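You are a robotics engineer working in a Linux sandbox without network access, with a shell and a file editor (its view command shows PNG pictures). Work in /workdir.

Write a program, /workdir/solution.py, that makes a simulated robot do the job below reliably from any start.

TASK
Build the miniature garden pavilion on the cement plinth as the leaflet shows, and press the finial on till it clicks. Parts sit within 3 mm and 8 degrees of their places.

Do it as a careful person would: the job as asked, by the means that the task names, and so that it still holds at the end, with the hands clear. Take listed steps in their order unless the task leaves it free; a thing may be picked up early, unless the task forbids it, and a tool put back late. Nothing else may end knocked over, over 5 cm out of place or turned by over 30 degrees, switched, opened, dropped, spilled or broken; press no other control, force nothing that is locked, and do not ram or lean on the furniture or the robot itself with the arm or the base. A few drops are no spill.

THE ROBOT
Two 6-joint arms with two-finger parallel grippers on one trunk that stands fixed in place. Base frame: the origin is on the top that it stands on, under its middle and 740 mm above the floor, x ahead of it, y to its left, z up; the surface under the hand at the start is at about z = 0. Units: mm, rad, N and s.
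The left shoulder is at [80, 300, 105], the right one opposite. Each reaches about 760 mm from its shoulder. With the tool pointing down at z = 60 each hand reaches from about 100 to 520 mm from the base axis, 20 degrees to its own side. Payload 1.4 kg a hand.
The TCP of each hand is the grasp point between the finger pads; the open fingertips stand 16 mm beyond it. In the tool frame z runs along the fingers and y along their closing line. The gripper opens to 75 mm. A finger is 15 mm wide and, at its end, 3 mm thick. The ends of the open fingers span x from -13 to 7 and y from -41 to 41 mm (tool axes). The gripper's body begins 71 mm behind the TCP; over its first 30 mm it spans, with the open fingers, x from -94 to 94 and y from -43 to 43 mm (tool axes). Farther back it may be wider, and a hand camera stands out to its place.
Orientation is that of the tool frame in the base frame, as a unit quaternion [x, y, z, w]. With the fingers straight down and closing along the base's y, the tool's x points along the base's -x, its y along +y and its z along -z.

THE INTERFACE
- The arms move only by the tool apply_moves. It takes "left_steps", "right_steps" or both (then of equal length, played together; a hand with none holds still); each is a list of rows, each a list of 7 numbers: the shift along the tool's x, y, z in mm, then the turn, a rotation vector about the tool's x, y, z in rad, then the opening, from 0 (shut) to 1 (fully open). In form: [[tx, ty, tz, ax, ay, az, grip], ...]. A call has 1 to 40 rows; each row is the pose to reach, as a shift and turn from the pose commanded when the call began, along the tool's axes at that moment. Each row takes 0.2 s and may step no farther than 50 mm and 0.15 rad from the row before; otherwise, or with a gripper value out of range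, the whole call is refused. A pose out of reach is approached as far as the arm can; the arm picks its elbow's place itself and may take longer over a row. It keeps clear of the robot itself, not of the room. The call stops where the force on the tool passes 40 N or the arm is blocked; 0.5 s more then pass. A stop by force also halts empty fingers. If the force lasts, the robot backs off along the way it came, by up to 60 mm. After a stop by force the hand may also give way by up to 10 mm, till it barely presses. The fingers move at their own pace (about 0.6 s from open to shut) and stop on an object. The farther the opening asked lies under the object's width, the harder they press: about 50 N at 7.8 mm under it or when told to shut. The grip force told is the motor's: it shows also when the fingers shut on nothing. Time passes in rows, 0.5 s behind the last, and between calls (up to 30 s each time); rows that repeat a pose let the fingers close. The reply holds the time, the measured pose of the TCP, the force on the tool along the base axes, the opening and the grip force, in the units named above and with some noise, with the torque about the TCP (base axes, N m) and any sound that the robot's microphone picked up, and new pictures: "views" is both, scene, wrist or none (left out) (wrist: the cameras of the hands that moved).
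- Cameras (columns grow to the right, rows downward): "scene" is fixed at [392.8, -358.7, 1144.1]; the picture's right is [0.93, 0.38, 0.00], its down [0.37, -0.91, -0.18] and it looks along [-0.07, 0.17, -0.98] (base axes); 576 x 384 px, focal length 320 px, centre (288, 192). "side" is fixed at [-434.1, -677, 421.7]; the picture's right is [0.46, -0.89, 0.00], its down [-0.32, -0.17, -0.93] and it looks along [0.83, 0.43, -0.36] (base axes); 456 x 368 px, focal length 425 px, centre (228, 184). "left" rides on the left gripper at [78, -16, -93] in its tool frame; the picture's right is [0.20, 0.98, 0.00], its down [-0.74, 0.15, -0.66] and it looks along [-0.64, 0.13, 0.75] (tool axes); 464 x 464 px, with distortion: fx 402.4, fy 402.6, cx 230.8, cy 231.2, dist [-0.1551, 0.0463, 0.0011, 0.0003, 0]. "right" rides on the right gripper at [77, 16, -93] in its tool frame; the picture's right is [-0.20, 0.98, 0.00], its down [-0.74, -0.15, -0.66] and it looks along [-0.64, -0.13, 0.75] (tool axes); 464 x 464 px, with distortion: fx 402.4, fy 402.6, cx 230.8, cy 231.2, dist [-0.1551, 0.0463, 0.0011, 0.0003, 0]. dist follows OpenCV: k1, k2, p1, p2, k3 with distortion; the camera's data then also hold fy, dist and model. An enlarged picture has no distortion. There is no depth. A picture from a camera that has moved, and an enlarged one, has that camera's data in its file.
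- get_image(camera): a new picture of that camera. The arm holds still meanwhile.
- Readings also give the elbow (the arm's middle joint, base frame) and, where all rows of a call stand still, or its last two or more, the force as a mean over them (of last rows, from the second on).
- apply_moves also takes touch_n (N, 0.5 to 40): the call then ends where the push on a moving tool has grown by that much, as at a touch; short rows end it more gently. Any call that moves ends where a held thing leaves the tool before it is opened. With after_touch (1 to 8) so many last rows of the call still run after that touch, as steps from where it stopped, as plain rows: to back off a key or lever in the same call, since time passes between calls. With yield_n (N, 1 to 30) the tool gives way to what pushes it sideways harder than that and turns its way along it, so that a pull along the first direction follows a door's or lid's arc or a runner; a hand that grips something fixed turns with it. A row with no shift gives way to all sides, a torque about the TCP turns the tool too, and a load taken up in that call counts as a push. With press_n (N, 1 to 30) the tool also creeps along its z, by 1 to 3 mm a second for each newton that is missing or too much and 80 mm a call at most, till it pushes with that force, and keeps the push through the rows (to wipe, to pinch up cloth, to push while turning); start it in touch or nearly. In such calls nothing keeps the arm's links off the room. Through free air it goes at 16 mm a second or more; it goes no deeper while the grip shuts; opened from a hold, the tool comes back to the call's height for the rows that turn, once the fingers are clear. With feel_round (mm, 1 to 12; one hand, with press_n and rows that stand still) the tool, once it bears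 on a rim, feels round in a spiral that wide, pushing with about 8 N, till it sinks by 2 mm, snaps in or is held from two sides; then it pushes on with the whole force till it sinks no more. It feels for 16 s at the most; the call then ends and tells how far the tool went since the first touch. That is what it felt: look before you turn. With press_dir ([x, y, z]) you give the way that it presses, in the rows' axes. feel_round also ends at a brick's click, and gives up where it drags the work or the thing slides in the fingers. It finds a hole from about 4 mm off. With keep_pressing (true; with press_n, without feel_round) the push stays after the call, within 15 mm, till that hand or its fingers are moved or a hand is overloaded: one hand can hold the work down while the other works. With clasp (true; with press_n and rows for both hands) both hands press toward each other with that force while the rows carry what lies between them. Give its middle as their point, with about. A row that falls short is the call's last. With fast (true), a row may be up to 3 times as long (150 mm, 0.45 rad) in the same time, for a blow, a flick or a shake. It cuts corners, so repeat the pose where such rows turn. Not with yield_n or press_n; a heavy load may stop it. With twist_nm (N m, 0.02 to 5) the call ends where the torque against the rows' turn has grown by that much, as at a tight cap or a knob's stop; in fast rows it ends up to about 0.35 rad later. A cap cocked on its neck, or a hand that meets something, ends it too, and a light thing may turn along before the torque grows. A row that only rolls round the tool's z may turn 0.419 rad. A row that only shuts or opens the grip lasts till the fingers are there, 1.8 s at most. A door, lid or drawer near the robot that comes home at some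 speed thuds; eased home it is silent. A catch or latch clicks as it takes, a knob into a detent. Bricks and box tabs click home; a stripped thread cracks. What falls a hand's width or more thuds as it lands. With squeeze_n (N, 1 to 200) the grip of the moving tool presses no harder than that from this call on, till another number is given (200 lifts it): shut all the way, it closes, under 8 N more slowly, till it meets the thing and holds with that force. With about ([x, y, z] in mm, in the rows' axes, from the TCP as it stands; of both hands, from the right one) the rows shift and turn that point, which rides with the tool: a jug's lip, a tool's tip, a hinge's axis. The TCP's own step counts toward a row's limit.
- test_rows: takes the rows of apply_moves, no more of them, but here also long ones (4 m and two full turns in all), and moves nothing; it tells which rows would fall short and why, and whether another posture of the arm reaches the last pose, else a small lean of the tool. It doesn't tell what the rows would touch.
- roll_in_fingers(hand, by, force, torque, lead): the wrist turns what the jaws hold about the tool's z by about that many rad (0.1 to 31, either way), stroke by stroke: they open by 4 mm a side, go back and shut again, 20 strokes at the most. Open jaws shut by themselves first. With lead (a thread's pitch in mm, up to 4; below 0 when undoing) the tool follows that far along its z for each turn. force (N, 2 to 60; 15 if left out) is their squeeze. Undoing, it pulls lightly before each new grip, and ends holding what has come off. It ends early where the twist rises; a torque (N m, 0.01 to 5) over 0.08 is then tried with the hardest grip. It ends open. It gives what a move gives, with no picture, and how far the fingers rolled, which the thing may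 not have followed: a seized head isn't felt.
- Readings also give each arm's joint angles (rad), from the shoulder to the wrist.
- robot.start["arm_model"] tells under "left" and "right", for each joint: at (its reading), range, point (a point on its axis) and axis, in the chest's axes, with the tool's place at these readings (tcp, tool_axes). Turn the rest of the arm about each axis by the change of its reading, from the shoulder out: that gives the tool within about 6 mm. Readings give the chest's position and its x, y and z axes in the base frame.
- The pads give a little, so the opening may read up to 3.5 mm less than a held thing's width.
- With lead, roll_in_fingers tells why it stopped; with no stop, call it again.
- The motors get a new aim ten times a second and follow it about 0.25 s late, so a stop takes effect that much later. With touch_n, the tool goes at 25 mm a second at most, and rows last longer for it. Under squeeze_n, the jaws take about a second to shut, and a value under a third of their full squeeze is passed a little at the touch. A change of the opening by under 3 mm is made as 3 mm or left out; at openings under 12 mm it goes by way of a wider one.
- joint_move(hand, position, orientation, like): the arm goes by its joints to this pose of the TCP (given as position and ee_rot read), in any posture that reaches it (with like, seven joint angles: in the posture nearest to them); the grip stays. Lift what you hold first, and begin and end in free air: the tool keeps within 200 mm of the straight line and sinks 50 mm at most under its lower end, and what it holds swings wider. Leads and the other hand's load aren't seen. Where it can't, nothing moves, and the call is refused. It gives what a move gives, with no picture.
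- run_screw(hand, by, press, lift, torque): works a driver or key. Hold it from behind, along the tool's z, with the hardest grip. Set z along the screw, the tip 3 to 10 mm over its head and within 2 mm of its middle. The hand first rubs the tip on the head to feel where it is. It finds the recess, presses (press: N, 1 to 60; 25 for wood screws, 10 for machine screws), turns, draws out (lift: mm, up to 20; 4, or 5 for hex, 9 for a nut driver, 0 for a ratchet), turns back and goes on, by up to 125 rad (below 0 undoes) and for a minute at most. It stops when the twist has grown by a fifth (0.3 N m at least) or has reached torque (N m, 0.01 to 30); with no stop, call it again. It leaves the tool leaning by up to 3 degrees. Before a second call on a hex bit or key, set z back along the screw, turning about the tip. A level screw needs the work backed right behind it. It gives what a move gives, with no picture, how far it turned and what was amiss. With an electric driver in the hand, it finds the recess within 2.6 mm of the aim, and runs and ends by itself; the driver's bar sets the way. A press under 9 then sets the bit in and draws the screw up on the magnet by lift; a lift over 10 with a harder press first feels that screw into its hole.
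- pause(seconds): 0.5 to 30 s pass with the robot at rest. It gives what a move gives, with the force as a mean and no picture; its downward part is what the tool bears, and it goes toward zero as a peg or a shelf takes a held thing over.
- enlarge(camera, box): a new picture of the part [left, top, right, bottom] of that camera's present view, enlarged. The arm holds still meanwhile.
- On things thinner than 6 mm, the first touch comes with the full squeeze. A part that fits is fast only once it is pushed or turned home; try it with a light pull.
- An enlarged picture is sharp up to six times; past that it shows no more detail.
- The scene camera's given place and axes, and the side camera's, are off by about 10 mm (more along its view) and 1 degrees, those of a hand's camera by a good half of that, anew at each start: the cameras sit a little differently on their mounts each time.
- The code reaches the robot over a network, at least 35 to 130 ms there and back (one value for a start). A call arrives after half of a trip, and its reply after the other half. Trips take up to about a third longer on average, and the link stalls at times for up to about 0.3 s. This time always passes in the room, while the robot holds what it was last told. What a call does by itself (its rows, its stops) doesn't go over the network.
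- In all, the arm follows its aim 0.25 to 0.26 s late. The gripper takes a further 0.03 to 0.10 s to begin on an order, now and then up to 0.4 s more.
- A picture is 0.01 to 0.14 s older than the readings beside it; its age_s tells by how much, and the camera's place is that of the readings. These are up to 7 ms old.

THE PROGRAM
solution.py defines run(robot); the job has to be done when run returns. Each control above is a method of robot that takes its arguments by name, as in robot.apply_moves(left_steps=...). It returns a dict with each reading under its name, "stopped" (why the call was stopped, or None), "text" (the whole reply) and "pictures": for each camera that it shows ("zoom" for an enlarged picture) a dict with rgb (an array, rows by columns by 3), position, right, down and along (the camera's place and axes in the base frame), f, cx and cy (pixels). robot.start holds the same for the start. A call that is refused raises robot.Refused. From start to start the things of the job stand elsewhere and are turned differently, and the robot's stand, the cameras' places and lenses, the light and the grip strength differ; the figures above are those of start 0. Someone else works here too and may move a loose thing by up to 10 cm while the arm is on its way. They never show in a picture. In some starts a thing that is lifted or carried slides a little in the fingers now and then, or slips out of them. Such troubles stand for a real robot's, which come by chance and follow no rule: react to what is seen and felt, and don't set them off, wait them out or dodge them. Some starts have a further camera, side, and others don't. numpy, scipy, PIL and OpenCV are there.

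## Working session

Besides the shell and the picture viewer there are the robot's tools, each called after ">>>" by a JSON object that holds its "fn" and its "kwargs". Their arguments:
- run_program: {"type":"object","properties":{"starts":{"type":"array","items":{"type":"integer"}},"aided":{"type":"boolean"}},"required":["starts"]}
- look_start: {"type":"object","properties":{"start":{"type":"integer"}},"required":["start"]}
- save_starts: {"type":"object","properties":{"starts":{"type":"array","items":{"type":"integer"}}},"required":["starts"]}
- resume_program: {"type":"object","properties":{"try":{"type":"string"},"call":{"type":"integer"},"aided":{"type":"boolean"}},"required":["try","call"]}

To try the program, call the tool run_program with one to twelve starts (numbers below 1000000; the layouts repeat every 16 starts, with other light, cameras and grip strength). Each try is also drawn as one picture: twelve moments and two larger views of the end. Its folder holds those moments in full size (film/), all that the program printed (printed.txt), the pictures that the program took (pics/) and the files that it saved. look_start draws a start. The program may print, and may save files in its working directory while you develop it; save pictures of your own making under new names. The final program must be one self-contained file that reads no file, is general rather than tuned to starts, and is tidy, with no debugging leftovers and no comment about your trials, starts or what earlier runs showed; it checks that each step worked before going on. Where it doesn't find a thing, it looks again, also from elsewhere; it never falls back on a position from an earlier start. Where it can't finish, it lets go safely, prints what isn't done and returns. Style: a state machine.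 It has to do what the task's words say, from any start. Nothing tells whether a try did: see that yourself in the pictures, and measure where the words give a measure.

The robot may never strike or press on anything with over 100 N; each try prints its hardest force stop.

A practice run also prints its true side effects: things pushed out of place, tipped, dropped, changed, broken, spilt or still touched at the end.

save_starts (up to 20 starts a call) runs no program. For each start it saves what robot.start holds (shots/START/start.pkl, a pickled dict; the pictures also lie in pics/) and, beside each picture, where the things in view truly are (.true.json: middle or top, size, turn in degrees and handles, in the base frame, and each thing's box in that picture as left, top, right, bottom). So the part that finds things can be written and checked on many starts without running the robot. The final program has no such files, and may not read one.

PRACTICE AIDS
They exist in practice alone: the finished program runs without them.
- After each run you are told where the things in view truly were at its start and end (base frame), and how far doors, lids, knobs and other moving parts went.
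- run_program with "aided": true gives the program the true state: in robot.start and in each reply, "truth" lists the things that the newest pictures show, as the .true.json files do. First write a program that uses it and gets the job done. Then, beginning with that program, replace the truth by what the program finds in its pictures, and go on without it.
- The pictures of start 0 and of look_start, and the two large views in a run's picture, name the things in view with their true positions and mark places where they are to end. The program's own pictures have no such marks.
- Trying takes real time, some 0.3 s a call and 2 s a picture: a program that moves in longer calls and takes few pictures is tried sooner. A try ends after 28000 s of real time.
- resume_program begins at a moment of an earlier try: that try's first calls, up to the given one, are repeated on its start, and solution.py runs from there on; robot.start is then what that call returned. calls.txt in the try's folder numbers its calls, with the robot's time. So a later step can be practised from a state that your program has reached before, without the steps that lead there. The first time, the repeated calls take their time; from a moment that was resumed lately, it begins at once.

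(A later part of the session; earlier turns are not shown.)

```bash
cd /workdir; cat src/45_arm* src/50_room*
```

```text
# ----------------------------------------------------------------------------
# Driving an arm whose joints are soft, stick, and stand off their readings.
# ----------------------------------------------------------------------------

class Trouble(Exception):
    """A step did not go as it should."""


class Joints(Frame):
    """The tool's pose as the joints give it. What is learnt is how far each joint stands from its reading:
    by a fixed angle, by its give under load, and by its backlash."""
    USUAL = np.array([[0, 0, 0, 0, 0, 0], [0, 0.04, 0.04, 0.4, 0.4, 0.4], [-0.12, -0.06, -0.06, -0.06, -0.06, -0.06]]) * DEG
    DOUBT = np.array([[1, 1.5, 1.5, 2, 2, 2], [0, 0.05, 0.05, 0.25, 0.25, 0.25], [0.12, 0.08, 0.08, 0.1, 0.1, 0.1]]) * DEG

    def __init__(self, belief, parent, chain):
        super().__init__(belief, parent, np.eye(4), np.diag(self.DOUBT.ravel() ** 2))
        self.chain, self.terms = chain, self.USUAL
        self.read(*np.zeros((3, 6)))

    def read(self, q, drive, push):
        """drive: which way each motor pulls, from -1 to 1; push: its torque beyond weight and friction, in N m."""
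        self.q, self.push, self.causes = q, push, np.array([np.ones(6), self.chain.weight(q) - push, drive])
        self.change(np.zeros(self.terms.size))

    def change(self, by):
        self.terms = self.terms + by.reshape(self.terms.shape)
        self.offsets = (self.terms * self.causes).sum(0)
        self.local = self.chain.forward(self.q + self.offsets)

    def own_rates(self):
        J = adjoint(pose(self.local[:3, :3].T)) @ self.chain.jacobian(self.q + self.offsets)
        return np.hstack([J * cause for cause in self.causes])


class Arm:
    HOME = np.array([0, -56, 140, -52, 90, 0]) * DEG
    FRICTION = np.array([0.35, 0.85, 1.2, 0.8, 0.7, 0.5]) * DEG
    STIFFNESS = np.array([100, 85, 85, 15, 15, 15]) * 1000.0
    SLACK = spread(0.5, 0.12)

    def __init__(self, robot, belief, side, sounds):
        self.robot, self.side, self.camera_side = robot, side, 1 if side == "right" else -1
        self.chain = Chain(robot.start, side)
        about_base = adjoint(pose(p=self.chain.base))
        self.stand = Frame(belief, None, np.eye(4), about_base @ spread((1, 1, 2), (0.9, 0.9, 0.3)) @ about_base.T)
        self.joints = Joints(belief, self.stand, self.chain)
        self.hand = Frame(belief, self.joints, np.eye(4), spread(2, 0.5))
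        self.tool = Frame(belief, self.hand, np.eye(4), self.SLACK)
        self.aim, self.opening, self.held = np.array(robot.start[side + "_joint angles"])[JOINTS], FULL_GAP, None
        self.skew, self.sounds = np.zeros(3), sounds
        self.note(robot.start)
        self.lag = {1: self.FRICTION.copy(), -1: -self.FRICTION}
        self.told_mount = inverse(self.chain.forward(self.q)) @ told_pose(robot.start["pictures"][side])
        self.camera = Frame(belief, self.tool, self.told_mount, spread((2.5, 3.5, 7), 0.3))

    @property
    def q(self):
        return self.joints.q

    def read(self, T):
        """Takes a new reading of the tool's pose; what was known of its slack fades as the joints move."""
        q = self.chain.solve(T)
        lag = self.aim - q
        push = np.sign(lag) * np.maximum(np.abs(lag) - 1.4 * self.FRICTION, 0) * self.STIFFNESS / 1000
        moved = np.abs(q - self.q).max() / DEG + 10 * np.abs(push - self.joints.push).max()
        self.tool.fade(np.exp(-moved / 50 - 0.15 * min(moved, 1)), self.SLACK)
        self.joints.read(q, np.clip(lag / self.FRICTION, -1, 1), push)

    def listen(self, reply):
        self.sounds += re.findall("snap|click|pop", str(reply.get("heard")))

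    def note(self, reply):
        self.reply, self.gap = reply, reply[self.side + "_finger_gap"]
        self.listen(reply)
        by_joints = self.chain.forward(np.array(reply[self.side + "_joint angles"])[JOINTS])[:3, :3]
        told = Rotation.from_quat(reply[self.side + "_ee_rot"]).as_matrix()
        self.read(pose(nearest_rotation(by_joints + told), reply[self.side + "_position"] + self.skew))

    def solve(self, T):
        """The joint readings at which the tool truly has the pose T."""
        return self.chain.solve(inverse(self.stand.T) @ T @ inverse(self.hand.local @ self.tool.local)) - self.joints.offsets

    def tool_at(self, q):
        return self.stand.T @ self.chain.forward(q + self.joints.offsets) @ (self.hand.local @ self.tool.local)

    def bones(self, q):
        return carry(self.stand.T, self.chain.bones(q + self.joints.offsets))

    def balls(self, q):
        """Points that fill the arm and its hand, to within 45 mm."""
        hand = np.array([(x, y, z) for x, z in ((0, -10), (-60, -65), (0, -75)) for y in (-40, 40)] + [(75, 0, -100)])
        return np.concatenate([self.bones(q), carry(self.tool_at(q), hand)], -2)

    def covers(self):
        """(shape, pose) of the hand and the arm, as they hide things from the other hand's camera."""
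        return [(gripper_shape(round(self.gap)), self.tool.T), (Balls(np.vstack([self.bones(self.q), self.camera.T[:3, 3]]), 40), np.eye(4))]

    def picture(self, point=None, radius=np.inf):
        """A view from the hand's camera, of a ball or of all that it sees; enlarging takes the distortion out.
        The camera's place tells the tool's pose best, and skew keeps the other readings in line with it."""
        seen = Z if point is None else carry(inverse(self.camera.T), point)
        reply = self.robot.enlarge(camera=self.side, box=box_around(self.robot.start["pictures"][self.side], seen, radius))
        self.listen(reply)
        picture = reply["pictures"]["zoom"]
        T = told_pose(picture) @ inverse(self.told_mount)
        self.skew = self.skew + 0.5 * np.clip((T - self.chain.forward(self.q))[:3, 3], -1, 1)
        self.read(T)
        return View(picture, self.camera)

    def play(self, aims):
        """Sends joint aims, one a row; returns why the robot stopped, or None."""
        aims = np.vstack([self.aim, aims])
        tools, rows = self.chain.forward(aims), []
        for k in range(1, len(aims)):
            step = gap(tools[k - 1], tools[k])
            rows += list(np.linspace(aims[k - 1], aims[k], int(max(length(step[:3]) / 45, length(step[3:]) / 0.135)) + 2)[1:])
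        for first in range(0, len(rows), 40):
            batch, origin = np.array(rows[first:first + 40]), self.chain.forward(self.aim)
            steps = [[*gap(origin, T).tolist(), self.opening / FULL_GAP] for T in self.chain.forward(batch)]
            reply = self.robot.apply_moves(**{self.side + "_steps": steps})
            self.aim = np.array(reply[self.side + "_joint angles"])[JOINTS] if reply["stopped"] else batch[-1]
            self.note(reply)
            if reply["stopped"]:
                return reply["stopped"]

    def move(self, path, pace=40.0, rest=2):
        """Follows a joint path at pace mm a row, aiming ahead of each joint by as much as it is known to lag."""
        path = np.vstack([self.q, path])
        steps = np.maximum(np.linalg.norm(np.diff(self.chain.forward(path)[:, :3, 3], axis=0), axis=1),
                           np.abs(np.diff(path, axis=0)).max(1) * 400)
        marks = np.r_[0, np.cumsum(steps + 1e-6)]
        at = np.linspace(0, marks[-1], int(marks[-1] / pace) + 2)
        path = np.stack([np.interp(at, marks, joint) for joint in path.T], 1)
        aims, ways, run = [], np.zeros(6), np.zeros(6)
        for before, q in zip(path, path[1:]):
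            now = np.where(np.abs(q - before) > 0.04 * DEG, np.sign(q - before), ways)
            ways, run = now, np.where(now == ways, run, 0) + np.abs(q - before)
            aims.append(q + (self.lag[1] * (1 + ways) + self.lag[-1] * (1 - ways)) / 2)
        stopped = self.play(aims + aims[-1:] * rest)
        if stopped:
            raise Trouble(f"the {self.side} arm was stopped: {stopped}")
        for way, lag in self.lag.items() if rest else ():
            moved = (ways == way) & (run > 0.6 * DEG)
            lag += 0.4 * moved * np.clip(self.aim - self.q - lag, -0.8 * DEG, 0.8 * DEG)

    def run_up(self, goal):
        """Comes to a posture with all joints from the same side each time, so that their lag repeats."""
        J = self.chain.jacobian(goal)[:3]
        backs = np.array([(a, -1.3, b, c, d, 1) for a in (-0.7, 0.7) for b in (-1, 1) for c in (-1, 1) for d in (-1, 1)]) * DEG
        shifts = backs @ J.T
        back = backs[(np.linalg.norm(shifts[:, :2], axis=1) + 3 * np.maximum(7 - shifts[:, 2], 0)).argmin()]
        self.move([goal + back], 6, 0)
        self.move([goal], 3, 4)

    def jump(self, q):
        """Goes to a posture by the robot's own means, which also sets its aim for certain."""
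        T = self.chain.forward(q)
        self.note(self.robot.joint_move(hand=self.side, position=T[:3, 3].tolist(), like=np.insert(q, 2, 0).tolist(),
                                        orientation=Rotation.from_matrix(T[:3, :3]).as_quat().tolist()))
        self.aim = q

    def anchor(self):
        """In free air: sets the robot's aim anew if it may have come apart from the one that is kept here."""
        if (np.abs(self.aim - self.q) > self.FRICTION + 2.2 * DEG).any():
            self.jump(self.q)
            self.lag = {1: self.FRICTION.copy(), -1: -self.FRICTION}

    def lean(self, point, force):
        """How far the aim has to lie beyond the joints for the tool to put this force on a point."""
        return force @ self.chain.jacobian(self.q + self.joints.offsets, point)[:3] / self.STIFFNESS

    def strive(self, goal):
        """One step toward a posture against a load: the aim moves on by most of what is missing."""
        return self.play(self.aim + 0.8 * (goal - self.q) * np.array([[1 / 3], [2 / 3], [1], [1]]))

    def relax(self):
        """Eases the aim back to where the arm is, so that it neither pushes nor moves when the fingers open."""
        for _ in range(8):
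            beyond = (np.abs(self.aim - self.q) - self.FRICTION).max() / DEG
            if beyond < 1.5 or self.play(np.linspace(self.aim, (self.aim + self.q) / 2, int(beyond) + 2)[1:]):
                break
        self.play(np.linspace(self.aim, self.q + (self.lag[1] + self.lag[-1]) / 2, 3)[1:])

    def grip(self, opening):
        self.opening = opening
        self.play([self.aim] * 3)


# ----------------------------------------------------------------------------
# Planning: a height map of what stands on the table, and ways that keep clear of it.
# ----------------------------------------------------------------------------

class Room:
    """bodies: (shape, pose) pairs; bounds: the part of the room that the arms keep to; spheres: the other arm,
    which they keep apart from."""
    CELL, ORIGIN, SIZE = 2.0, np.array([-400.0, -1000.0]), (660, 1000)
    MARGINS = np.array([2, 6, 12, 20, 32, 46, 52, 60, 70])
    FLOOR, LINK = -1.0, 5
    COSTS = np.array([np.inf, 3.0, 1.0, 0.25, 0.0])

    def __init__(self, bodies, bounds, spheres, apart):
        self.spheres, self.apart = spheres, apart
        self.top = np.full(self.SIZE, 900.0, np.float32)
        low, high = self.cells(np.array(bounds))
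        self.top[low[0]:high[0], low[1]:high[1]] = self.FLOOR
        for shape, T in bodies:
            for corners, faces in zip(shape.solids, shape.faces):
                self.paint(carry(T, corners), faces @ inverse(T))
        maps, grown, steps = [], self.top, 0
        for margin in self.MARGINS:
            while steps * self.CELL < margin:
                grown = cv2.dilate(grown, cv2.getStructuringElement((cv2.MORPH_RECT, cv2.MORPH_CROSS, cv2.MORPH_CROSS)[steps % 3], (3, 3)))
                steps += 1
            maps.append(grown + (0.75 * margin - 0.5))
        self.maps = np.array(maps, np.float32)

    def cells(self, points):
        return np.clip(((points[..., :2] - self.ORIGIN) / self.CELL + 0.5).astype(int), 0, np.array(self.SIZE) - 1)

    def paint(self, corners, faces):
        low, high = self.cells(corners.min(0)), self.cells(corners.max(0)) + 1
        grid = np.stack(np.mgrid[low[0]:high[0], low[1]:high[1]], -1) * self.CELL + self.ORIGIN
        slope = np.where(np.abs(faces[:, 2]) < 1e-3, 1e-3, faces[:, 2])
        z = -(grid @ faces[:, :2].T + faces[:, 3] - 0.05) / slope
        top, bottom = z[..., slope > 0].min(-1), z[..., slope < 0].max(-1)
        patch = self.top[low[0]:high[0], low[1]:high[1]]
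        np.maximum(patch, np.where(top >= bottom, top, self.FLOOR), out=patch)

    def freedom(self, points, grades):
        """For each set of points: 0 if one is closer than its margin, up to 4 if all keep three margins more."""
        cells = self.cells(points)
        cells = cells[..., 0] * self.SIZE[1] + cells[..., 1] + grades * self.top.size
        return sum((points[..., 2] > self.maps.take(cells + k * self.top.size)).all(-1).astype(int) for k in range(4))

    def headroom(self, points):
        """How far points could sink before one meets something; below 0 if they stick in something."""
        return (points[:, 2] - self.maps[0][tuple(self.cells(points).T)]).min()

    def cost(self, arm, q, opening, load=None):
        """What each posture costs for coming near things, the other arm or the arm itself."""
        points, grades = gripper_cloud(round(opening), arm.camera_side)
        if load is not None:
            points, grades = np.vstack([points, load]), np.r_[grades, np.zeros(len(load), int)]
        points, bones = carry(arm.tool_at(q), points), arm.bones(q)
        freedom = np.minimum(self.freedom(points, grades), self.freedom(bones[..., 3:, :], self.LINK))
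        coarse = np.concatenate([points[..., 5::12, :], points[..., grades > 0, :][..., -32::3, :]], -2)
        own = np.linalg.norm(coarse[..., None, :] - bones[..., None, :9, :], axis=-1).min((-1, -2)) - 50
        other = np.linalg.norm(np.concatenate([coarse, bones], -2)[..., None, :] - self.spheres, axis=-1).min((-1, -2)) - self.apart
        clearance = np.min([own, other, arm.chain.outreach(q) - 40], 0)
        return self.COSTS[np.minimum(freedom, np.clip(clearance // 8 + 1, 0, 4).astype(int))]


def rising(arm, tools, straight):
    """Joint paths away from tool poses: straight up, then by the shoulder alone, which is always in reach."""
    column = arm.solve(shifted(tools[..., None, :, :], Z * np.linspace(0, straight, int(straight / 14) + 2)[:, None]))
    lever = np.linalg.norm(tools[..., :2, 3] - arm.chain.base[:2], axis=-1)
    swing = np.array([10, 22, 36, 52]) / np.maximum(lever[..., None], 250)
    return np.concatenate([column, column[..., -1:, :] - swing[..., None] * np.eye(6)[SHOULDER]], -2)


def approach_costs(arm, room, tools, straight, opening):
    """What it costs to bring the tool down to each of these poses, and away again."""
    paths = rising(arm, tools, straight)
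    costs = arm.chain.strain(paths).max(-1)
    for pick in slice(0, 1), slice(1, None):
        open_ = np.isfinite(costs)
        if open_.any():
            costs[open_] += room.cost(arm, paths[open_][:, pick], opening).mean(-1)
    return costs


def route(arm, room, goal, load=None):
    """A joint path through free air from where the arm is to goal, or None."""
    def through(*stops):
        stops = [arm.q, *stops, goal]
        legs = [np.linspace(a, b, int(np.abs(b - a).max() / (1.6 * DEG)) + 2)[1:] for a, b in zip(stops, stops[1:])]
        path = np.vstack(legs)
        costs = room.cost(arm, path, arm.opening, load)
        leaving = np.logical_and.accumulate(~np.isfinite(costs)) & (np.arange(len(path)) < 4)
        return np.where(leaving, 10, costs).sum() + 0.03 * len(path), path

    def raised(q, degrees):
        return np.clip(q - np.eye(6)[SHOULDER] * degrees * DEG, *(arm.chain.limits + [0.08, -0.08]).T)

    tries = [through()]
    for first, last in (5, 5), (12, 12), (22, 22), (35, 35), (10, 35), (35, 10), (55, 55):
        if min(cost for cost, _ in tries) > 0.03 * len(tries[0][1]) + 1.2:
            tries.append(through(raised(arm.q, first), raised(goal, last)))
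    random = np.random.default_rng(0)
    if not np.isfinite(min(cost for cost, _ in tries)):
        tries.append(through(raised(arm.q, 10), np.r_[arm.q[0], arm.HOME[1:]], np.r_[goal[0], arm.HOME[1:]], raised(goal, 10)))
    for _ in range(60):
        if not np.isfinite(min(cost for cost, _ in tries)):
            middle = raised((arm.q + goal + arm.HOME) / 3 + random.normal(size=6) * 0.4, 0)
            tries.append(through(raised(arm.q, random.uniform(0, 30)), middle, raised(goal, random.uniform(0, 30))))
    cost, path = min(tries, key=lambda each: each[0])
    return path if np.isfinite(cost) else None


def viewpoints(arm, room, point, nearest, farthest, count, least_tilt=-25):
    """Postures, as unlike each other as may be, in which the hand's camera looks at a point from well clear of things."""
    random, mount = np.random.default_rng(int(arm.reply["t"])), arm.camera.local
    bearing = np.arctan2(*(point - arm.chain.base)[1::-1])
    R = tool_axes(bearing + random.uniform(-60, 60, 300) * DEG, random.uniform(least_tilt, 42, 300) * DEG)
    tools = pose(R, point - R @ mount[:3, 3] - R @ mount[:3, 2] * random.uniform(nearest, farthest, (300, 1)))
    costs = approach_costs(arm, room, shifted(tools, -Z * 40), 0, FULL_GAP) + arm.chain.strain(arm.solve(tools))
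    postures = arm.solve(tools[np.argsort(costs)[:min(np.isfinite(costs).sum(), 8 * count)]])
    chosen = list(postures[:1])
    while 0 < len(chosen) < count:
        chosen.append(postures[np.linalg.norm(postures[:, None] - chosen, axis=2).min(1).argmax()])
    return chosen


class Grasp:
    """A pinch at (x, y, z) across a width, with the hand's heading and tilt in degrees, on a part that
    stands upright or lies in one of its other ways. T: the tool's pose in the part's frame."""

    def __init__(self, kind, tilt, x, y, z, heading, width, cost, lying=0):
        R = tool_axes(heading * DEG, tilt * DEG)
        self.T = (inverse(kind.rests[lying]) if lying else np.eye(4)) @ pose(R, np.array([x, y, z]) - R @ PAD)
        self.tilt, self.width, self.cost = tilt, width, cost + (min(abs(tilt - 12), 60) / 40) ** 2 + 3 * (tilt < -40)


@lru_cache(maxsize=None)
def grasps_of(kind):
    return np.array([Grasp(kind, tilt, *hold) for hold in kind.holds for tilt in range(-120, 121, 10)])


BULB_GRASPS = np.array([Grasp(FINIAL, tilt, 0, 0, 18.5, 0, 13, 0) for tilt in range(0, 71, 10)])


def grasp_costs(arm, room, kind, T, grasps, straight, play):
    """For each of these grasps on a part at T: the cost of its best way in, and the tool's pose for that."""
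    tools = kind.equals(T) @ np.array([grasp.T for grasp in grasps]).reshape(-1, 1, 4, 4)
    widths, costs = np.array([grasp.width for grasp in grasps]), np.full(tools.shape[:2], np.inf)
    for width in set(widths):
        some = (widths == width)[:, None] & (tools[..., 2, 2] < 0.3) & (np.abs(tools[..., 2, 1]) < 0.2)
        costs[some] = approach_costs(arm, room, tools[some], straight, min(width + play, FULL_GAP))
    return costs.min(1), tools[np.arange(len(tools)), costs.argmin(1)]
```

```bash
cd /workdir; cat src/60_world*
```

```text
# ----------------------------------------------------------------------------
# The things on the table: keeping track of them, and finding them anew.
# ----------------------------------------------------------------------------

def level_grid(low, high, cell, z):
    return np.stack(np.meshgrid(np.arange(low[0], high[0], cell), np.arange(low[1], high[1], cell), z, indexing="ij"), -1)[:, :, 0]


def on_top(T, shift, degrees, play=0.1):
    """The covariance of a pose T that is unsure along the top, and by play against it."""
    return in_axes(T[:3, :3], spread((shift, shift, play), (play, play, degrees)))


def about_pads(T, covariance):
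    """A covariance given at the finger pads along the tool's axes, for a thing with the pose T in the tool."""
    A = adjoint(inverse(T) @ pose(p=PAD))
    return A @ covariance @ A.T


class World:
    REACH = np.array([(-100.0, -900.0), (900.0, 900.0)])
    MAST = Shape().block(circle(40, n=12), 0, 900).block(circle(62, n=12), 0, 45)
    ARM_BASE = Shape().block(square(90, -20), 0, 110).block(rectangle(80, 210, -35), 0, 12)

    def __init__(self, robot):
        self.robot, self.belief, self.sounds = robot, Belief(), []
        self.arms = [Arm(robot, self.belief, side, self.sounds) for side in ("left", "right")]
        self.scene = Frame(self.belief, None, told_pose(robot.start["pictures"]["scene"]), spread((7, 7, 13), 0.8))
        self.leaflet, self.plinth, self.rack = [Thing(self.belief, kind) for kind in (LEAFLET, PLINTH, RACK)]
        self.parts = [Thing(self.belief, place.kind) for step in LEAFLET_STEPS for place in step]
        self.things = [self.leaflet, self.plinth, self.rack] + sorted(self.parts, key=lambda part: -part.shape.radius)
        self.fixtures = [(self.MAST, np.eye(4))] + [(self.ARM_BASE, flat_pose(*arm.chain.base[:2])) for arm in self.arms]
        self.overview, self.loaded = None, False

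    @property
    def clicked(self):
        """Whether the finial was heard to click on, and not to pop off again."""
        return bool(self.sounds) and self.sounds[-1] != "pop"

    def held(self, thing):
        return any(arm.held is thing for arm in self.arms)

    def top(self):
        """The corners of the table top, as far as it shows or things stand on it."""
        if self.overview is None:
            return self.REACH
        grid = level_grid(*self.REACH, 10, 0)
        blue = cv2.morphologyEx(self.overview.at(self.overview.mask(TOP), grid), cv2.MORPH_OPEN, np.ones((7, 7))) > 0.5
        points = np.vstack([grid[blue], *(carry(thing.T, thing.shape.corners) for thing in self.things if thing.known)])
        return np.array([points.min(0)[:2], points.max(0)[:2]])

    def other(self, arm):
        return next(each for each in self.arms if each is not arm)

    def room(self, arm, without=(), extra=(), now=False):
        """What this arm has to keep clear of, with the other one where it now is, or at home."""
        bodies = [(thing.shape, thing.T) for thing in self.things if thing.known and not self.held(thing) and thing not in without]
        other, ((_, right), (far, left)) = self.other(arm), self.top()
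        spheres = other.balls(other.q if now else other.HOME)
        if now and other.held:
            spheres = np.vstack([spheres, carry(other.held.T, other.held.shape.skin[:15])])
        nearest = np.linalg.norm(arm.balls(arm.q)[:, None] - spheres, axis=2).min()
        return Room(self.fixtures + bodies + list(extra), [(-380, right - 60), (far, left + 150)], spheres, min(130, nearest - 25))

    def ground(self, points):
        """How high the top, or the plinth or the holder on it, is under these points."""
        heights = np.zeros(points.shape[:-1])
        for support in self.plinth, self.rack:
            local = carry(inverse(support.T), points)
            for corners in support.shape.solids * support.known:
                inside = ((local > corners.min(0)) & (local < corners.max(0)))[..., :2].all(-1)
                heights = np.maximum(heights, inside * corners[:, 2].max())
        return heights

    def headroom(self, thing):
        return self.room(self.arms[0], without=[thing]).headroom(carry(thing.T, thing.shape.skin))

    def side_view(self, arm, things):
        """A posture in which the other hand's camera sees these things well, and from another side than this arm's."""
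        idle, point = self.other(arm), things[-1].middle
        covers = [(thing.shape, thing.T) for thing in self.things if thing.known] + arm.covers()

        def merit(q):
            eye = (idle.tool_at(q) @ idle.camera.local)[:3, 3]
            shown = 0
            for thing in things:
                points = carry(thing.T, thing.shape.skin[::3])
                hidden = [shape.hides(carry(inverse(T), points), carry(inverse(T), eye)) for shape, T in covers]
                shown += np.sqrt(1 - np.any(hidden, 0).mean()) * (1 if thing is things[-1] else 1 / (len(things) - 1))
            return 6 * shown - length(eye - point) / 300 - (unit(eye - point) @ unit(arm.camera.T[:3, 3] - point)) ** 2

        room = self.room(idle, now=True)
        room.apart = 185
        return max(viewpoints(idle, room, point, 300, 700, 16, 5), key=merit, default=None)

    def seat(self, place):
        """A place's pose in the room, going by where the parts that hold it there have come to stand."""
        holders = [part for part in self.parts if part.place and part.kind is place.on
                   and length((part.place.T - place.T)[:2, 3]) < 75]
        if not holders:
            return self.plinth.T @ place.T
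        marks = [(0, 0, 90)] if place.on is POST else at_height(CORNERS, place.T[2, 3] - holders[0].place.T[2, 3])
        ideal = np.vstack([carry(part.place.T, marks) for part in holders])
        real = np.vstack([carry(part.local, marks) for part in holders])
        a, b = [(points - points.mean(0))[:, :2] @ [1, 1j] for points in (ideal, real)]
        fitted = flat_pose(*real.mean(0), np.angle(b @ a.conj())) @ flat_pose(*-ideal.mean(0))
        return self.plinth.T @ fitted @ place.T

    def sits(self, part, place):
        """Whether a part is down in its seat, which leaves it no play to the sides."""
        off = gap(nearest_equal(part.kind, self.seat(place), part.T), part.T)
        return part.known and length(off[:2]) < 4.5 and abs(off[2]) < (5 if part.kind is FINIAL else 2.7) and length(off[3:]) < 4.5 * DEG

    def sight(self, thing, view, covered=True):
        """The thing as it is expected in the view, with all that may hide it."""
        back, beside, before = inverse(view.camera.T), [], []
        for other in self.things * covered:
            in_line = Balls(other.middle[None], other.shape.radius).hides(thing.middle[None], view.camera.T[:3, 3], thing.shape.radius)
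            if other is thing or not other.known or not in_line[0]:
                continue
            if self.held(thing) or self.held(other):
                before.append((other.shape, back @ other.T, 0.5))
            else:
                beside.append((other.shape, inverse(thing.T) @ other.T, -0.12))
        for arm in self.arms:
            if view.camera is arm.camera:
                before.append((gripper_shape(round(arm.gap)), back @ arm.tool.T, 0.8))
            elif view.camera is self.scene:
                before.append((Balls(arm.balls(arm.q), 45), back, 0))
            elif thing is arm.held:
                beside += [(shape, inverse(thing.T) @ T, 1) for shape, T in arm.covers()]
            else:
                before += [(shape, back @ T, 2) for shape, T in arm.covers()]
        return Sight(view, thing.shape, back @ thing.T, thing.covariance(view.camera), beside, before)

    def take_in(self, frame, sight):
        noise = 0.08 + 0.22 * length(sight.T[:3, 3]) / min(sight.view.f, 900) + 4 * (frame is self.leaflet)
        floor = spread(noise, max(noise / sight.shape.radius / DEG, 0.06))
        same_spot = self.held(frame) and frame.parent is sight.view.camera.parent
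        ray = (1 if same_spot else 0.25) * (sight.shape.middle - inverse(sight.T)[:3, 3]) / sight.shape.radius
        floor[:3, :3] += np.outer(ray, ray)
        self.belief.learn(frame, sight.view.camera, sight.T, sight.information, sight.pull, floor)

    def play_of(self, thing):
        """How far a thing may have been disturbed since it was last seen."""
        if self.held(thing):
            return about_pads(thing.local, spread((4, 0.4, 4), (1.5, 7, 1.5)))
        return on_top(thing.T, 8, 5) if thing.parent is None else spread((1, 1, 2.5), 2.5)

    def observe(self, thing, view):
        """Learns from the view. True: the thing is there; False: it is not; None: the view can't tell."""
        sight = self.sight(thing, view)
        if sight.sample() < 14:
            return None
        in_sight, added = sight.shares(thing.kind.colour)[0], spread(0, 0)
        sight.search()
        for scale, enough in [(1, 0.8)] + [(5, 0.55)] * self.held(thing):
            if sight.merit < enough:
                play = scale * self.play_of(thing)
                wide = Sight(view, thing.shape, sight.expected, thing.covariance(view.camera) + play, sight.beside, sight.before).search()
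                if wide.merit > max(sight.merit + 0.12, 0.55) and wide.is_of(thing.kind.colour):
                    sight, added = wide, play
        thing.loosen(added)
        if sight.is_of(thing.kind.colour):
            self.take_in(thing, sight)
            return True
        return False if in_sight > 0.25 else None

    def observe_fingers(self, arm, view):
        """Learns how the camera sits on the hand."""
        sight = Sight(view, gripper_shape(round(arm.gap, 1)), inverse(arm.camera.local), arm.tool.covariance(arm.camera))
        if sight.search().merit > 0.5:
            self.take_in(arm.tool, sight)

    def spots(self, kind, view):
        """Where the view shows a patch of this kind's colour and size that nothing else accounts for."""
        mask, back = view.mask(kind.colour).copy(), inverse(view.camera.T)
        taken = [carry(thing.T, thing.shape.corners) for thing in self.things
                 if thing.known and (thing is self.leaflet or thing.kind.colour.is_like(kind.colour))]
        taken += [carry(T, solid) for shape, T in self.fixtures for solid in shape.solids]
        disc = at_height(circle(42, n=12), 0) @ back[:3, :3]
        taken += [ball + disc for arm in self.arms if view.camera is not arm.camera for ball in arm.balls(arm.q)]
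        for corners in taken:
            if (carry(back, corners)[:, 2] > 10).all():
                outline = cv2.convexHull(view.project(carry(back, corners)).astype(np.int32))
                cv2.polylines(cv2.fillConvexPoly(mask, outline, 0), [outline], True, 0, 4)
        cell = max(kind.shape.radius / 8, 2.5)
        grid = level_grid(*(self.top() + (0 if kind is LEAFLET else [[25], [-25]])), cell, min(kind.shape.middle[2], 15))
        grid[..., 2] += self.ground(grid)
        level, size = view.at(mask, grid), kind.shape.radius / cell
        score = np.subtract(*(cv2.GaussianBlur(level, (0, 0), size * k, borderType=cv2.BORDER_CONSTANT) for k in (0.65, 1.2)))
        peaks = (score == cv2.dilate(score, np.ones((int(size) + 2,) * 2))) & (score > max(0.015, 0.2 * score.max()))
        return grid[peaks][np.argsort(-score[peaks])[:6]]

    def close_up(self, view, point, radius):
        """A sharper view of something that shows too small in the scene camera's."""
        seen = carry(inverse(view.camera.T), point)
        if view.camera is not self.scene or radius * view.f / seen[2] > 40:
            return view
        box = box_around(self.robot.start["pictures"]["scene"], seen, 0)
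        return View(self.robot.enlarge(camera="scene", box=box)["pictures"]["zoom"], self.scene)

    def raised(self, thing, T):
        """Whether a part at T lies on the plinth or the holder, or against them."""
        return thing in self.parts and self.ground(carry(T, thing.shape.skin)).any()

    def trial(self, thing, view, T, covariance, count, draws):
        """Searches for a thing near the pose T; returns how sure it is to be there, and the sight."""
        thing.reset(None, T, covariance)
        sight = self.sight(thing, view).search(count, draws)
        in_sight, coloured = sight.shares(thing.kind.colour)
        apart = max(sight.apartness(thing.kind.colour) / 0.5, 0.85 * self.raised(thing, T))
        return sight.merit * min(1, len(sight.points) / 25, in_sight / 0.5, coloured / 0.4, apart), sight

    def find(self, thing, whole, rests):
        """Searches all of a view for a thing that lies in one of these ways, and first where it may have fallen."""
        kind, radius = thing.kind, thing.shape.radius
        self.lose(thing)
        last, last_yaw = (thing.parent, thing.local, thing.covariance(thing.parent)), yaw_of(thing.T)
        tried = [self.trial(thing, self.close_up(whole, T[:3, 3], radius), T, spread(6, 8), 4, 120) for T in thing.fallen]
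        spots = list(self.spots(kind, whole))
        for T in thing.fallen[-1:]:
            near = carry(T, kind.shape.middle) + at_height(np.vstack([(0, 0), circle(24, n=6), circle(46, n=11)]), 0)
            spots += [(x, y, z) for (x, y, _), z in zip(near, self.ground(near)) if z]
        for spot in map(np.array, spots):
            if any(merit > 0.75 for merit, _ in tried):
                break
            view, guesses = self.close_up(whole, spot, radius), []
            for rest in rests:
                for yaw in kind.yaws(rest, last_yaw):
                    T = flat_pose(*spot[:2], self.ground(spot[None])[0], yaw) @ rest
                    thing.reset(None, T, on_top(T, 2 + radius / 5, 6))
                    guesses += [(score, view.camera.T @ T) for score, T in self.sight(thing, view, False).guesses(1)]
            for _, T in sorted(guesses, key=lambda each: -each[0])[:5]:
                tried.append(self.trial(thing, view, T, on_top(T, 2 + radius / 40, 5, 6 if self.raised(thing, T) else 1), 1, 12))
        merit, sight = max(tried, key=lambda each: each[0], default=(0, None))
        if merit <= 0.5:
            thing.reset(*last)
            return False
        T = whole.camera.T @ sight.T
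        if self.raised(thing, T):
            support = min(self.plinth, self.rack, key=lambda support: length(support.middle - T[:3, 3]))
            thing.reset(support, inverse(support.T) @ T, spread(4, 6))
            thing.known, thing.sunk = True, max(-self.headroom(thing), 0)
        else:
            self.lay(thing, T, 100, 30)
        self.take_in(thing, sight)
        return True

    def lay(self, thing, T, shift, degrees):
        """Takes a thing to lie on the top, in the way that is nearest to T."""
        T, rest = max(((equal, rest) for equal in thing.kind.equals(T) for rest in thing.kind.rests), key=lambda pair: pair[0][2, :3] @ pair[1][2, :3])
        T = flat_pose(*carry(T, thing.shape.middle)[:2], 0, yaw_of(T @ inverse(rest))) @ rest
        thing.reset(None, T, on_top(T, shift, degrees, 0.1 if lean_of(rest) < 0.1 else 0.7))
        thing.known, thing.sunk = True, 0

    def lose(self, thing):
        thing.known, thing.place = False, None

    def let_fall(self, part, place):
        """Takes a part to have fallen from where it last was: straight down, or into its place if that was under it."""
        self.lose(part)
        below = shifted(part.T, -Z * max(self.headroom(part), 0))
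        seats = [nearest_equal(part.kind, self.seat(place), below)] if place else []
        part.fallen = [seat for seat in seats if length((seat - below)[:2, 3]) < 15] + [below]
        part.reset(None, below, spread(6, 8))

    def review(self, view):
        """Checks all that lies loose. The plinth and the holder, which may be covered, count as moved only if they show elsewhere."""
        for thing in self.things:
            if thing.known and thing.parent is None and self.observe(thing, view) is False:
                self.lose(thing)
                if thing in (self.plinth, self.rack):
                    self.find(thing, view, thing.kind.rests)
                    thing.known = True

    def find_missing(self, view):
        """Searches a view for all that is missing, first in the slot that it was last seen in; returns whether everything is known then."""
        for thing in self.things:
            if not thing.known and thing.parent is not None:
                thing.known = bool(self.observe(thing, view))
            if not thing.known and (self.loaded or thing.kind not in (POST, SCREEN, RAILING)):
                rests = thing.kind.rests[::-1] if thing.kind is FINIAL else thing.kind.rests
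                self.find(thing, view, rests if thing.fallen else rests[:1])
                if not (thing.known or thing.fallen) and self.loaded and rests[1:]:
                    self.find(thing, view, rests[1:])
                if thing is self.rack and thing.known and not self.loaded:
                    self.load_rack(view)
        return all(thing.known for thing in self.things)

    def load_rack(self, view):
        """Takes the posts and panels to stand in the holder, which is turned the way that shows them."""
        def redness(T):
            return sum(view.at(view.mask(RED), carry(T @ slot.T, POST.shape.skin)).mean() for slot in RACK_SLOTS if slot.kind is POST)

        T = max(RACK.equals(self.rack.T), key=redness)
        self.rack.reset(None, T, on_top(T, 20, 3))
        self.observe(self.rack, view)
        for slot in RACK_SLOTS:
            part = next(part for part in self.parts if part.kind is slot.kind and not part.known)
            part.reset(self.rack, slot.T, spread((0.6, 0.6, 0.3), (0.6, 0.6, 1.5)))
            part.known, part.sunk = True, slot.depth
        self.loaded = True

    def scene_view(self):
        """The scene camera's picture, enlarged piece by piece where it shows the table."""
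        whole = self.robot.get_image(camera="scene")["pictures"]["scene"]
        view, tiles = View(whole, self.scene), []
        pixels = view.project(carry(inverse(self.scene.T), level_grid(*self.top(), 20, 30))).reshape(-1, 2)
        step = view.size // 3
        for corner in np.unique(pixels[view.contains(pixels)] // step, axis=0) * step:
            box = np.r_[np.maximum(corner - 3, 0), np.minimum(corner + step + 3, view.size)]
            tiles.append(self.robot.enlarge(camera="scene", box=box.astype(int).tolist())["pictures"]["zoom"])
        return View(mosaic(whole, tiles, 3), self.scene)
```

```bash
cd /workdir; cat src/70_plan* src/75_pull*
```

```text
# ----------------------------------------------------------------------------
# Choosing the hand and the grasp that take a part to its place.
# ----------------------------------------------------------------------------

PICK_PLAY, PUT_PLAY = 22, 11


class Errand:
    """One pick and one put. pick: the tool's pose in the part's frame; put: the part's pose at the end.
    place: None for a stop on the table top. drop: how far the part is left to slide down by itself."""

    def __init__(self, cost, arm, part, grasp, pick, put, place=None, drop=0.0):
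        self.cost, self.arm, self.part, self.grasp, self.place, self.drop = cost, arm, part, grasp, place, drop
        self.pick, self.put, self.attempts = inverse(part.T) @ pick, put @ inverse(grasp.T), 0


def pick_costs(world, arm, part):
    """For each grasp: what it costs to take the part by it, and the tool's pose for that."""
    grasps = grasps_of(part.kind)
    if world.held(part):
        costs = np.where((grasps == nearest_grasp(part)) & (arm.held is part), 4.0, np.inf)
        return costs, np.array([part.T @ grasp.T for grasp in grasps])
    costs, tools = grasp_costs(arm, world.room(arm), part.kind, part.T, grasps, part.sunk + 4, PICK_PLAY)
    return costs + [grasp.cost for grasp in grasps], tools


def nearest_grasp(part):
    """The grasp that is most like the way in which a held part sits in the fingers."""
    pads = pose(p=PAD)
    return min(grasps_of(part.kind), key=lambda grasp: length(gap(pads, part.local @ grasp.T @ pads) * [1, 1, 1, 40, 40, 40]))


def put_costs(world, arm, place, built=()):
    """For each grasp: what it costs to put a part in this place, the tool's pose there and the drop that is left."""
    options = []
    for drop in (0, 15, 30, 45, 60) if place.depth > 50 else (0, 4) if place.depth > 10 else (0,):
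        T = shifted(world.seat(place), Z * drop)
        room = world.room(arm, extra=[(place.kind.shape, T)] + [(other.kind.shape, world.seat(other)) for other in built])
        costs, tools = grasp_costs(arm, room, place.kind, T, grasps_of(place.kind), place.depth + 5 - drop, PUT_PLAY)
        options.append((costs + drop / 20 + 0.3 * (drop > 0), tools, np.full(len(costs), drop)))
    best = np.argmin([costs for costs, _, _ in options], 0)
    return [np.array(each)[best, np.arange(len(best))] for each in zip(*options)]


def hardest_first(world, places):
    """The place that would be hardest to reach once the others are filled."""
    def cost(place):
        others = [other for other in places if other is not place]
        return min(np.min(put_costs(world, arm, place, others)[0] + [grasp.cost for grasp in grasps_of(place.kind)]) for arm in world.arms)

    return max(places, key=cost) if len(places) > 1 else places[0]


def dislike(arm, grasps, shunned):
    """What each grasp costs for being like those that have failed."""
    return np.array([sum(3 / (1 + abs(grasp.tilt - other.tilt) / 10) for hand, other in shunned if hand is arm) for grasp in grasps])


def plan_press(world, place, finial, shunned):
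    """The best errand that takes the finial on its pin by the bulb, where the fingers can't slide down it."""
    errands = []
    for arm in world.arms:
        costs, tools = grasp_costs(arm, world.room(arm), FINIAL, finial.T, BULB_GRASPS, 4, PICK_PLAY)
        costs += dislike(arm, BULB_GRASPS, shunned) + [grasp.cost for grasp in BULB_GRASPS]
        errands += [Errand(cost, arm, finial, grasp, tool, tool, place) for cost, grasp, tool in zip(costs, BULB_GRASPS, tools)]
    return cheapest(errands)


def cheapest(errands):
    return min((errand for errand in errands if np.isfinite(errand.cost)), key=lambda errand: errand.cost, default=None)


def plan(world, place, parts, shunned):
    """The best errand that brings one of these parts to the place, or at least nearer to it; None if there is none."""
    grasps = grasps_of(place.kind)
    puts = {arm: put_costs(world, arm, place) for arm in world.arms}
    picks = {(arm, part): pick_costs(world, arm, part) for arm in world.arms for part in parts}
    errands = []
    for (arm, part), (costs, tools) in picks.items():
        costs += dislike(arm, grasps, shunned) * (2 if world.held(part) else 1)
        k = np.argmin(costs + puts[arm][0])
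        errands.append(Errand(costs[k] + puts[arm][0][k], arm, part, grasps[k], tools[k], puts[arm][1][k], place, puts[arm][2][k]))
    best = min(errands, key=lambda errand: errand.cost)
    if best.cost > 13:
        part = min(parts, key=lambda part: min(picks[arm, part][0].min() for arm in world.arms))
        errands += stopovers(world, part, {arm: picks[arm, part] for arm in world.arms}, puts)
    return cheapest(errands)


def stopovers(world, part, picks, puts):
    """Errands that set a part down on the top where it can be taken anew, by either hand, as puts need it."""
    kind, grasps, random = part.kind, grasps_of(part.kind), np.random.default_rng(0)
    rooms = {arm: world.room(arm, without=[part]) for arm in world.arms}
    ring = at_height(np.vstack([circle(kind.shape.radius * k + 15) for k in (0, 0.5, 1)]), 6)

    def best_grasp(T, costs, play):
        options = []
        for arm in world.arms:
            some = [k for k in np.argsort(costs[arm])[:12] if np.isfinite(costs[arm][k])]
            there, tools = grasp_costs(arm, rooms[arm], kind, T, grasps[some], 4, play)
            options += [(costs[arm][k] + cost, arm, k, tool) for k, cost, tool in zip(some, there, tools)]
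        return min(options, key=lambda option: option[0], default=(np.inf,))

    errands, onward_costs = [], {arm: puts[arm][0] + [grasp.cost for grasp in grasps] for arm in puts}
    for spot in random.uniform(*(world.top() + [[130], [-130]]), (500, 2)):
        lying = random.integers(len(kind.rests)) * (lean_of(part.T) > 0.5 or kind is FINIAL or not puts)
        T = flat_pose(*spot, 0, random.uniform(0, 2 * np.pi)) @ kind.rests[lying]
        if len(errands) < 25 and rooms[world.arms[0]].freedom(ring + [*spot, 0], 0):
            onward = best_grasp(T, onward_costs, PICK_PLAY)[0] if puts else 0
            cost, *way = best_grasp(T, {arm: picks[arm][0] for arm in world.arms}, PUT_PLAY) if np.isfinite(onward) else (np.inf,)
            if np.isfinite(cost):
                arm, k, tool = way
                errands.append(Errand(cost + onward + 2 + 2 * (lying > 0) + 8 * (kind in (SCREEN, RAILING)), arm, part, grasps[k], picks[arm][1][k], tool))
    return errands


# ----------------------------------------------------------------------------
# A panel that stands square across the arm's reach, and far, can't be put in.
# Then the plinth is drawn a little nearer and turned, by its empty sockets.
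# ----------------------------------------------------------------------------

PLINTH_MIDDLE = flat_pose(0, -15)
MOST_SHIFT, MOST_TURN = 42.0, 26 * DEG
SLIDING_RADIUS, PULL_PLAY = 95.0, 5.0


def panel_costs(world, middles):
    """What the hardest panel would cost with the plinth's middle at each of these poses, once the posts stand in it."""
    plinth, here, costs = world.plinth, world.plinth.local, []
    used = [part for part in world.parts if part.known and part.kind is POST]
    posts, panels = LEAFLET_STEPS[2], LEAFLET_STEPS[3] + LEAFLET_STEPS[4]
    for part in used:
        part.known = False
    picks = {(arm, kind): np.min([pick_costs(world, arm, part)[0] for part in world.parts if part.kind is kind], 0)
             for arm in world.arms for kind in (SCREEN, RAILING)}
    for middle in middles:
        plinth.local = middle @ inverse(PLINTH_MIDDLE)
        costs.append(max(min(np.min(picks[arm, place.kind] + put_costs(world, arm, place, posts)[0]) for arm in world.arms) for place in panels))
    plinth.local = here
    for part in used:
        part.known = True
    return np.array(costs)


def plinth_fits(room, middles):
    """Whether the plinth is clear of other things with its middle at each of these poses."""
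    corners = rectangle(164, 194)
    outline = at_height(np.linspace(corners, np.roll(corners, 1, 0), 20).reshape(-1, 2), 6)
    return room.freedom(carry(middles, outline), 1) > 0


def better_stand(world):
    """The pose for the plinth's middle, close to the present one, at which the panels are easiest to put in."""
    here, room = world.plinth.T @ PLINTH_MIDDLE, world.room(world.arms[0], without=[world.plinth])
    inward = unit(min((arm.chain.base - here[:3, 3] for arm in world.arms), key=length) * [1, 1, 0])
    moves = np.array([(shift, degrees) for shift in (0, 17, 34) for degrees in (-23, -16, 0, 16, 23)])
    middles = shifted(here @ flat_pose(0, 0, 0, moves[:, 1] * DEG), inward * moves[:, :1])
    costs = np.where(plinth_fits(room, middles), panel_costs(world, middles) + np.abs(moves) @ [1 / 25, 1 / 25], np.inf)
    return middles[costs.argmin()] if np.isfinite(costs.min()) else here


def dragged(middles, socket, way, steps=6):
    """The poses that the plinth's middle passes through as a socket, given from that middle, is drawn along a way."""
    passed = []
    for _ in range(steps):
        arm = (middles[..., :3, :3] @ socket[..., None])[..., 0] * [1, 1, 0]
        angle = np.cross(arm, way / steps)[..., 2] / (SLIDING_RADIUS ** 2 + (arm ** 2).sum(-1))
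        middles = pose(spin(Z, angle) @ middles[..., :3, :3], middles[..., :3, 3] + way / steps - angle[..., None] * np.cross(Z, arm))
        passed.append(middles)
    return np.stack(passed, -3)


class Pull:
    """One pull on the plinth with shut fingers. pick: the tool's pose in the plinth's frame, just over the socket."""
    grasp = None

    def __init__(self, arm, part, pick, socket, way):
        self.arm, self.part, self.pick, self.socket, self.way = arm, part, pick, socket, way


def plan_pull(world, origin, goal):
    """The first of the two pulls that bring the plinth's middle nearest to goal without straying far from origin."""
    plinth, pulls = world.plinth, []
    for corner in at_height(CORNERS, TIER + 4):
        R = tool_axes(np.arange(4)[:, None] * np.pi / 2, np.arange(0, 31, 10) * DEG).reshape(-1, 3, 3)
        picks = pose(R, corner - R @ (16 * Z))
        costs = np.array([approach_costs(arm, world.room(arm), plinth.T @ picks, 4, 0) for arm in world.arms]) - 8 * R[:, 2, 2]
        side, k = np.unravel_index(costs.argmin(), costs.shape)
        arm, ways = world.arms[side], np.vstack([at_height(circle(r, n=16), 0) for r in (12, 24, 36, 50)])
        ends = arm.solve(shifted((plinth.T @ picks[k])[None].repeat(len(ways), 0), ways - 11 * Z))
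        free = np.isfinite(costs.min() + arm.chain.strain(ends))
        free[free] = np.isfinite(world.room(arm, without=[plinth]).cost(arm, ends[free], 0))
        pulls += [Pull(arm, plinth, picks[k], corner - PLINTH_MIDDLE[:3, 3], way) for way in ways[free]]
    if not pulls:
        return None

    def apart(A, B):
        return np.linalg.norm(A[..., :2, 3] - B[:2, 3], axis=-1), np.arccos(np.clip(A[..., :3, 0] @ B[:3, 0], -1, 1))

    def miss(middles):
        shift, angle = apart(middles, goal)
        return np.hypot(shift, 200 * angle)

    sockets, ways = np.array([pull.socket for pull in pulls]), np.array([pull.way for pull in pulls])
    first = dragged((plinth.T @ PLINTH_MIDDLE)[None].repeat(len(pulls), 0), sockets, ways)
    second = dragged(first[:, -1:].repeat(len(pulls), 1), sockets, ways, 3)[:, :, -1]
    shift, angle = apart(first[:, -1], origin)
    allowed = plinth_fits(world.room(world.arms[0], without=[plinth]), first).all(1) & (shift < MOST_SHIFT) & (angle < MOST_TURN)
    scores = np.where(allowed, np.minimum(miss(first[:, -1]), miss(second).min(1) + 4) + 0.3 * miss(first[:, -1]), np.inf)
    return pulls[scores.argmin()] if scores.min() < 1.3 * miss(plinth.T @ PLINTH_MIDDLE) - 10 else None
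```

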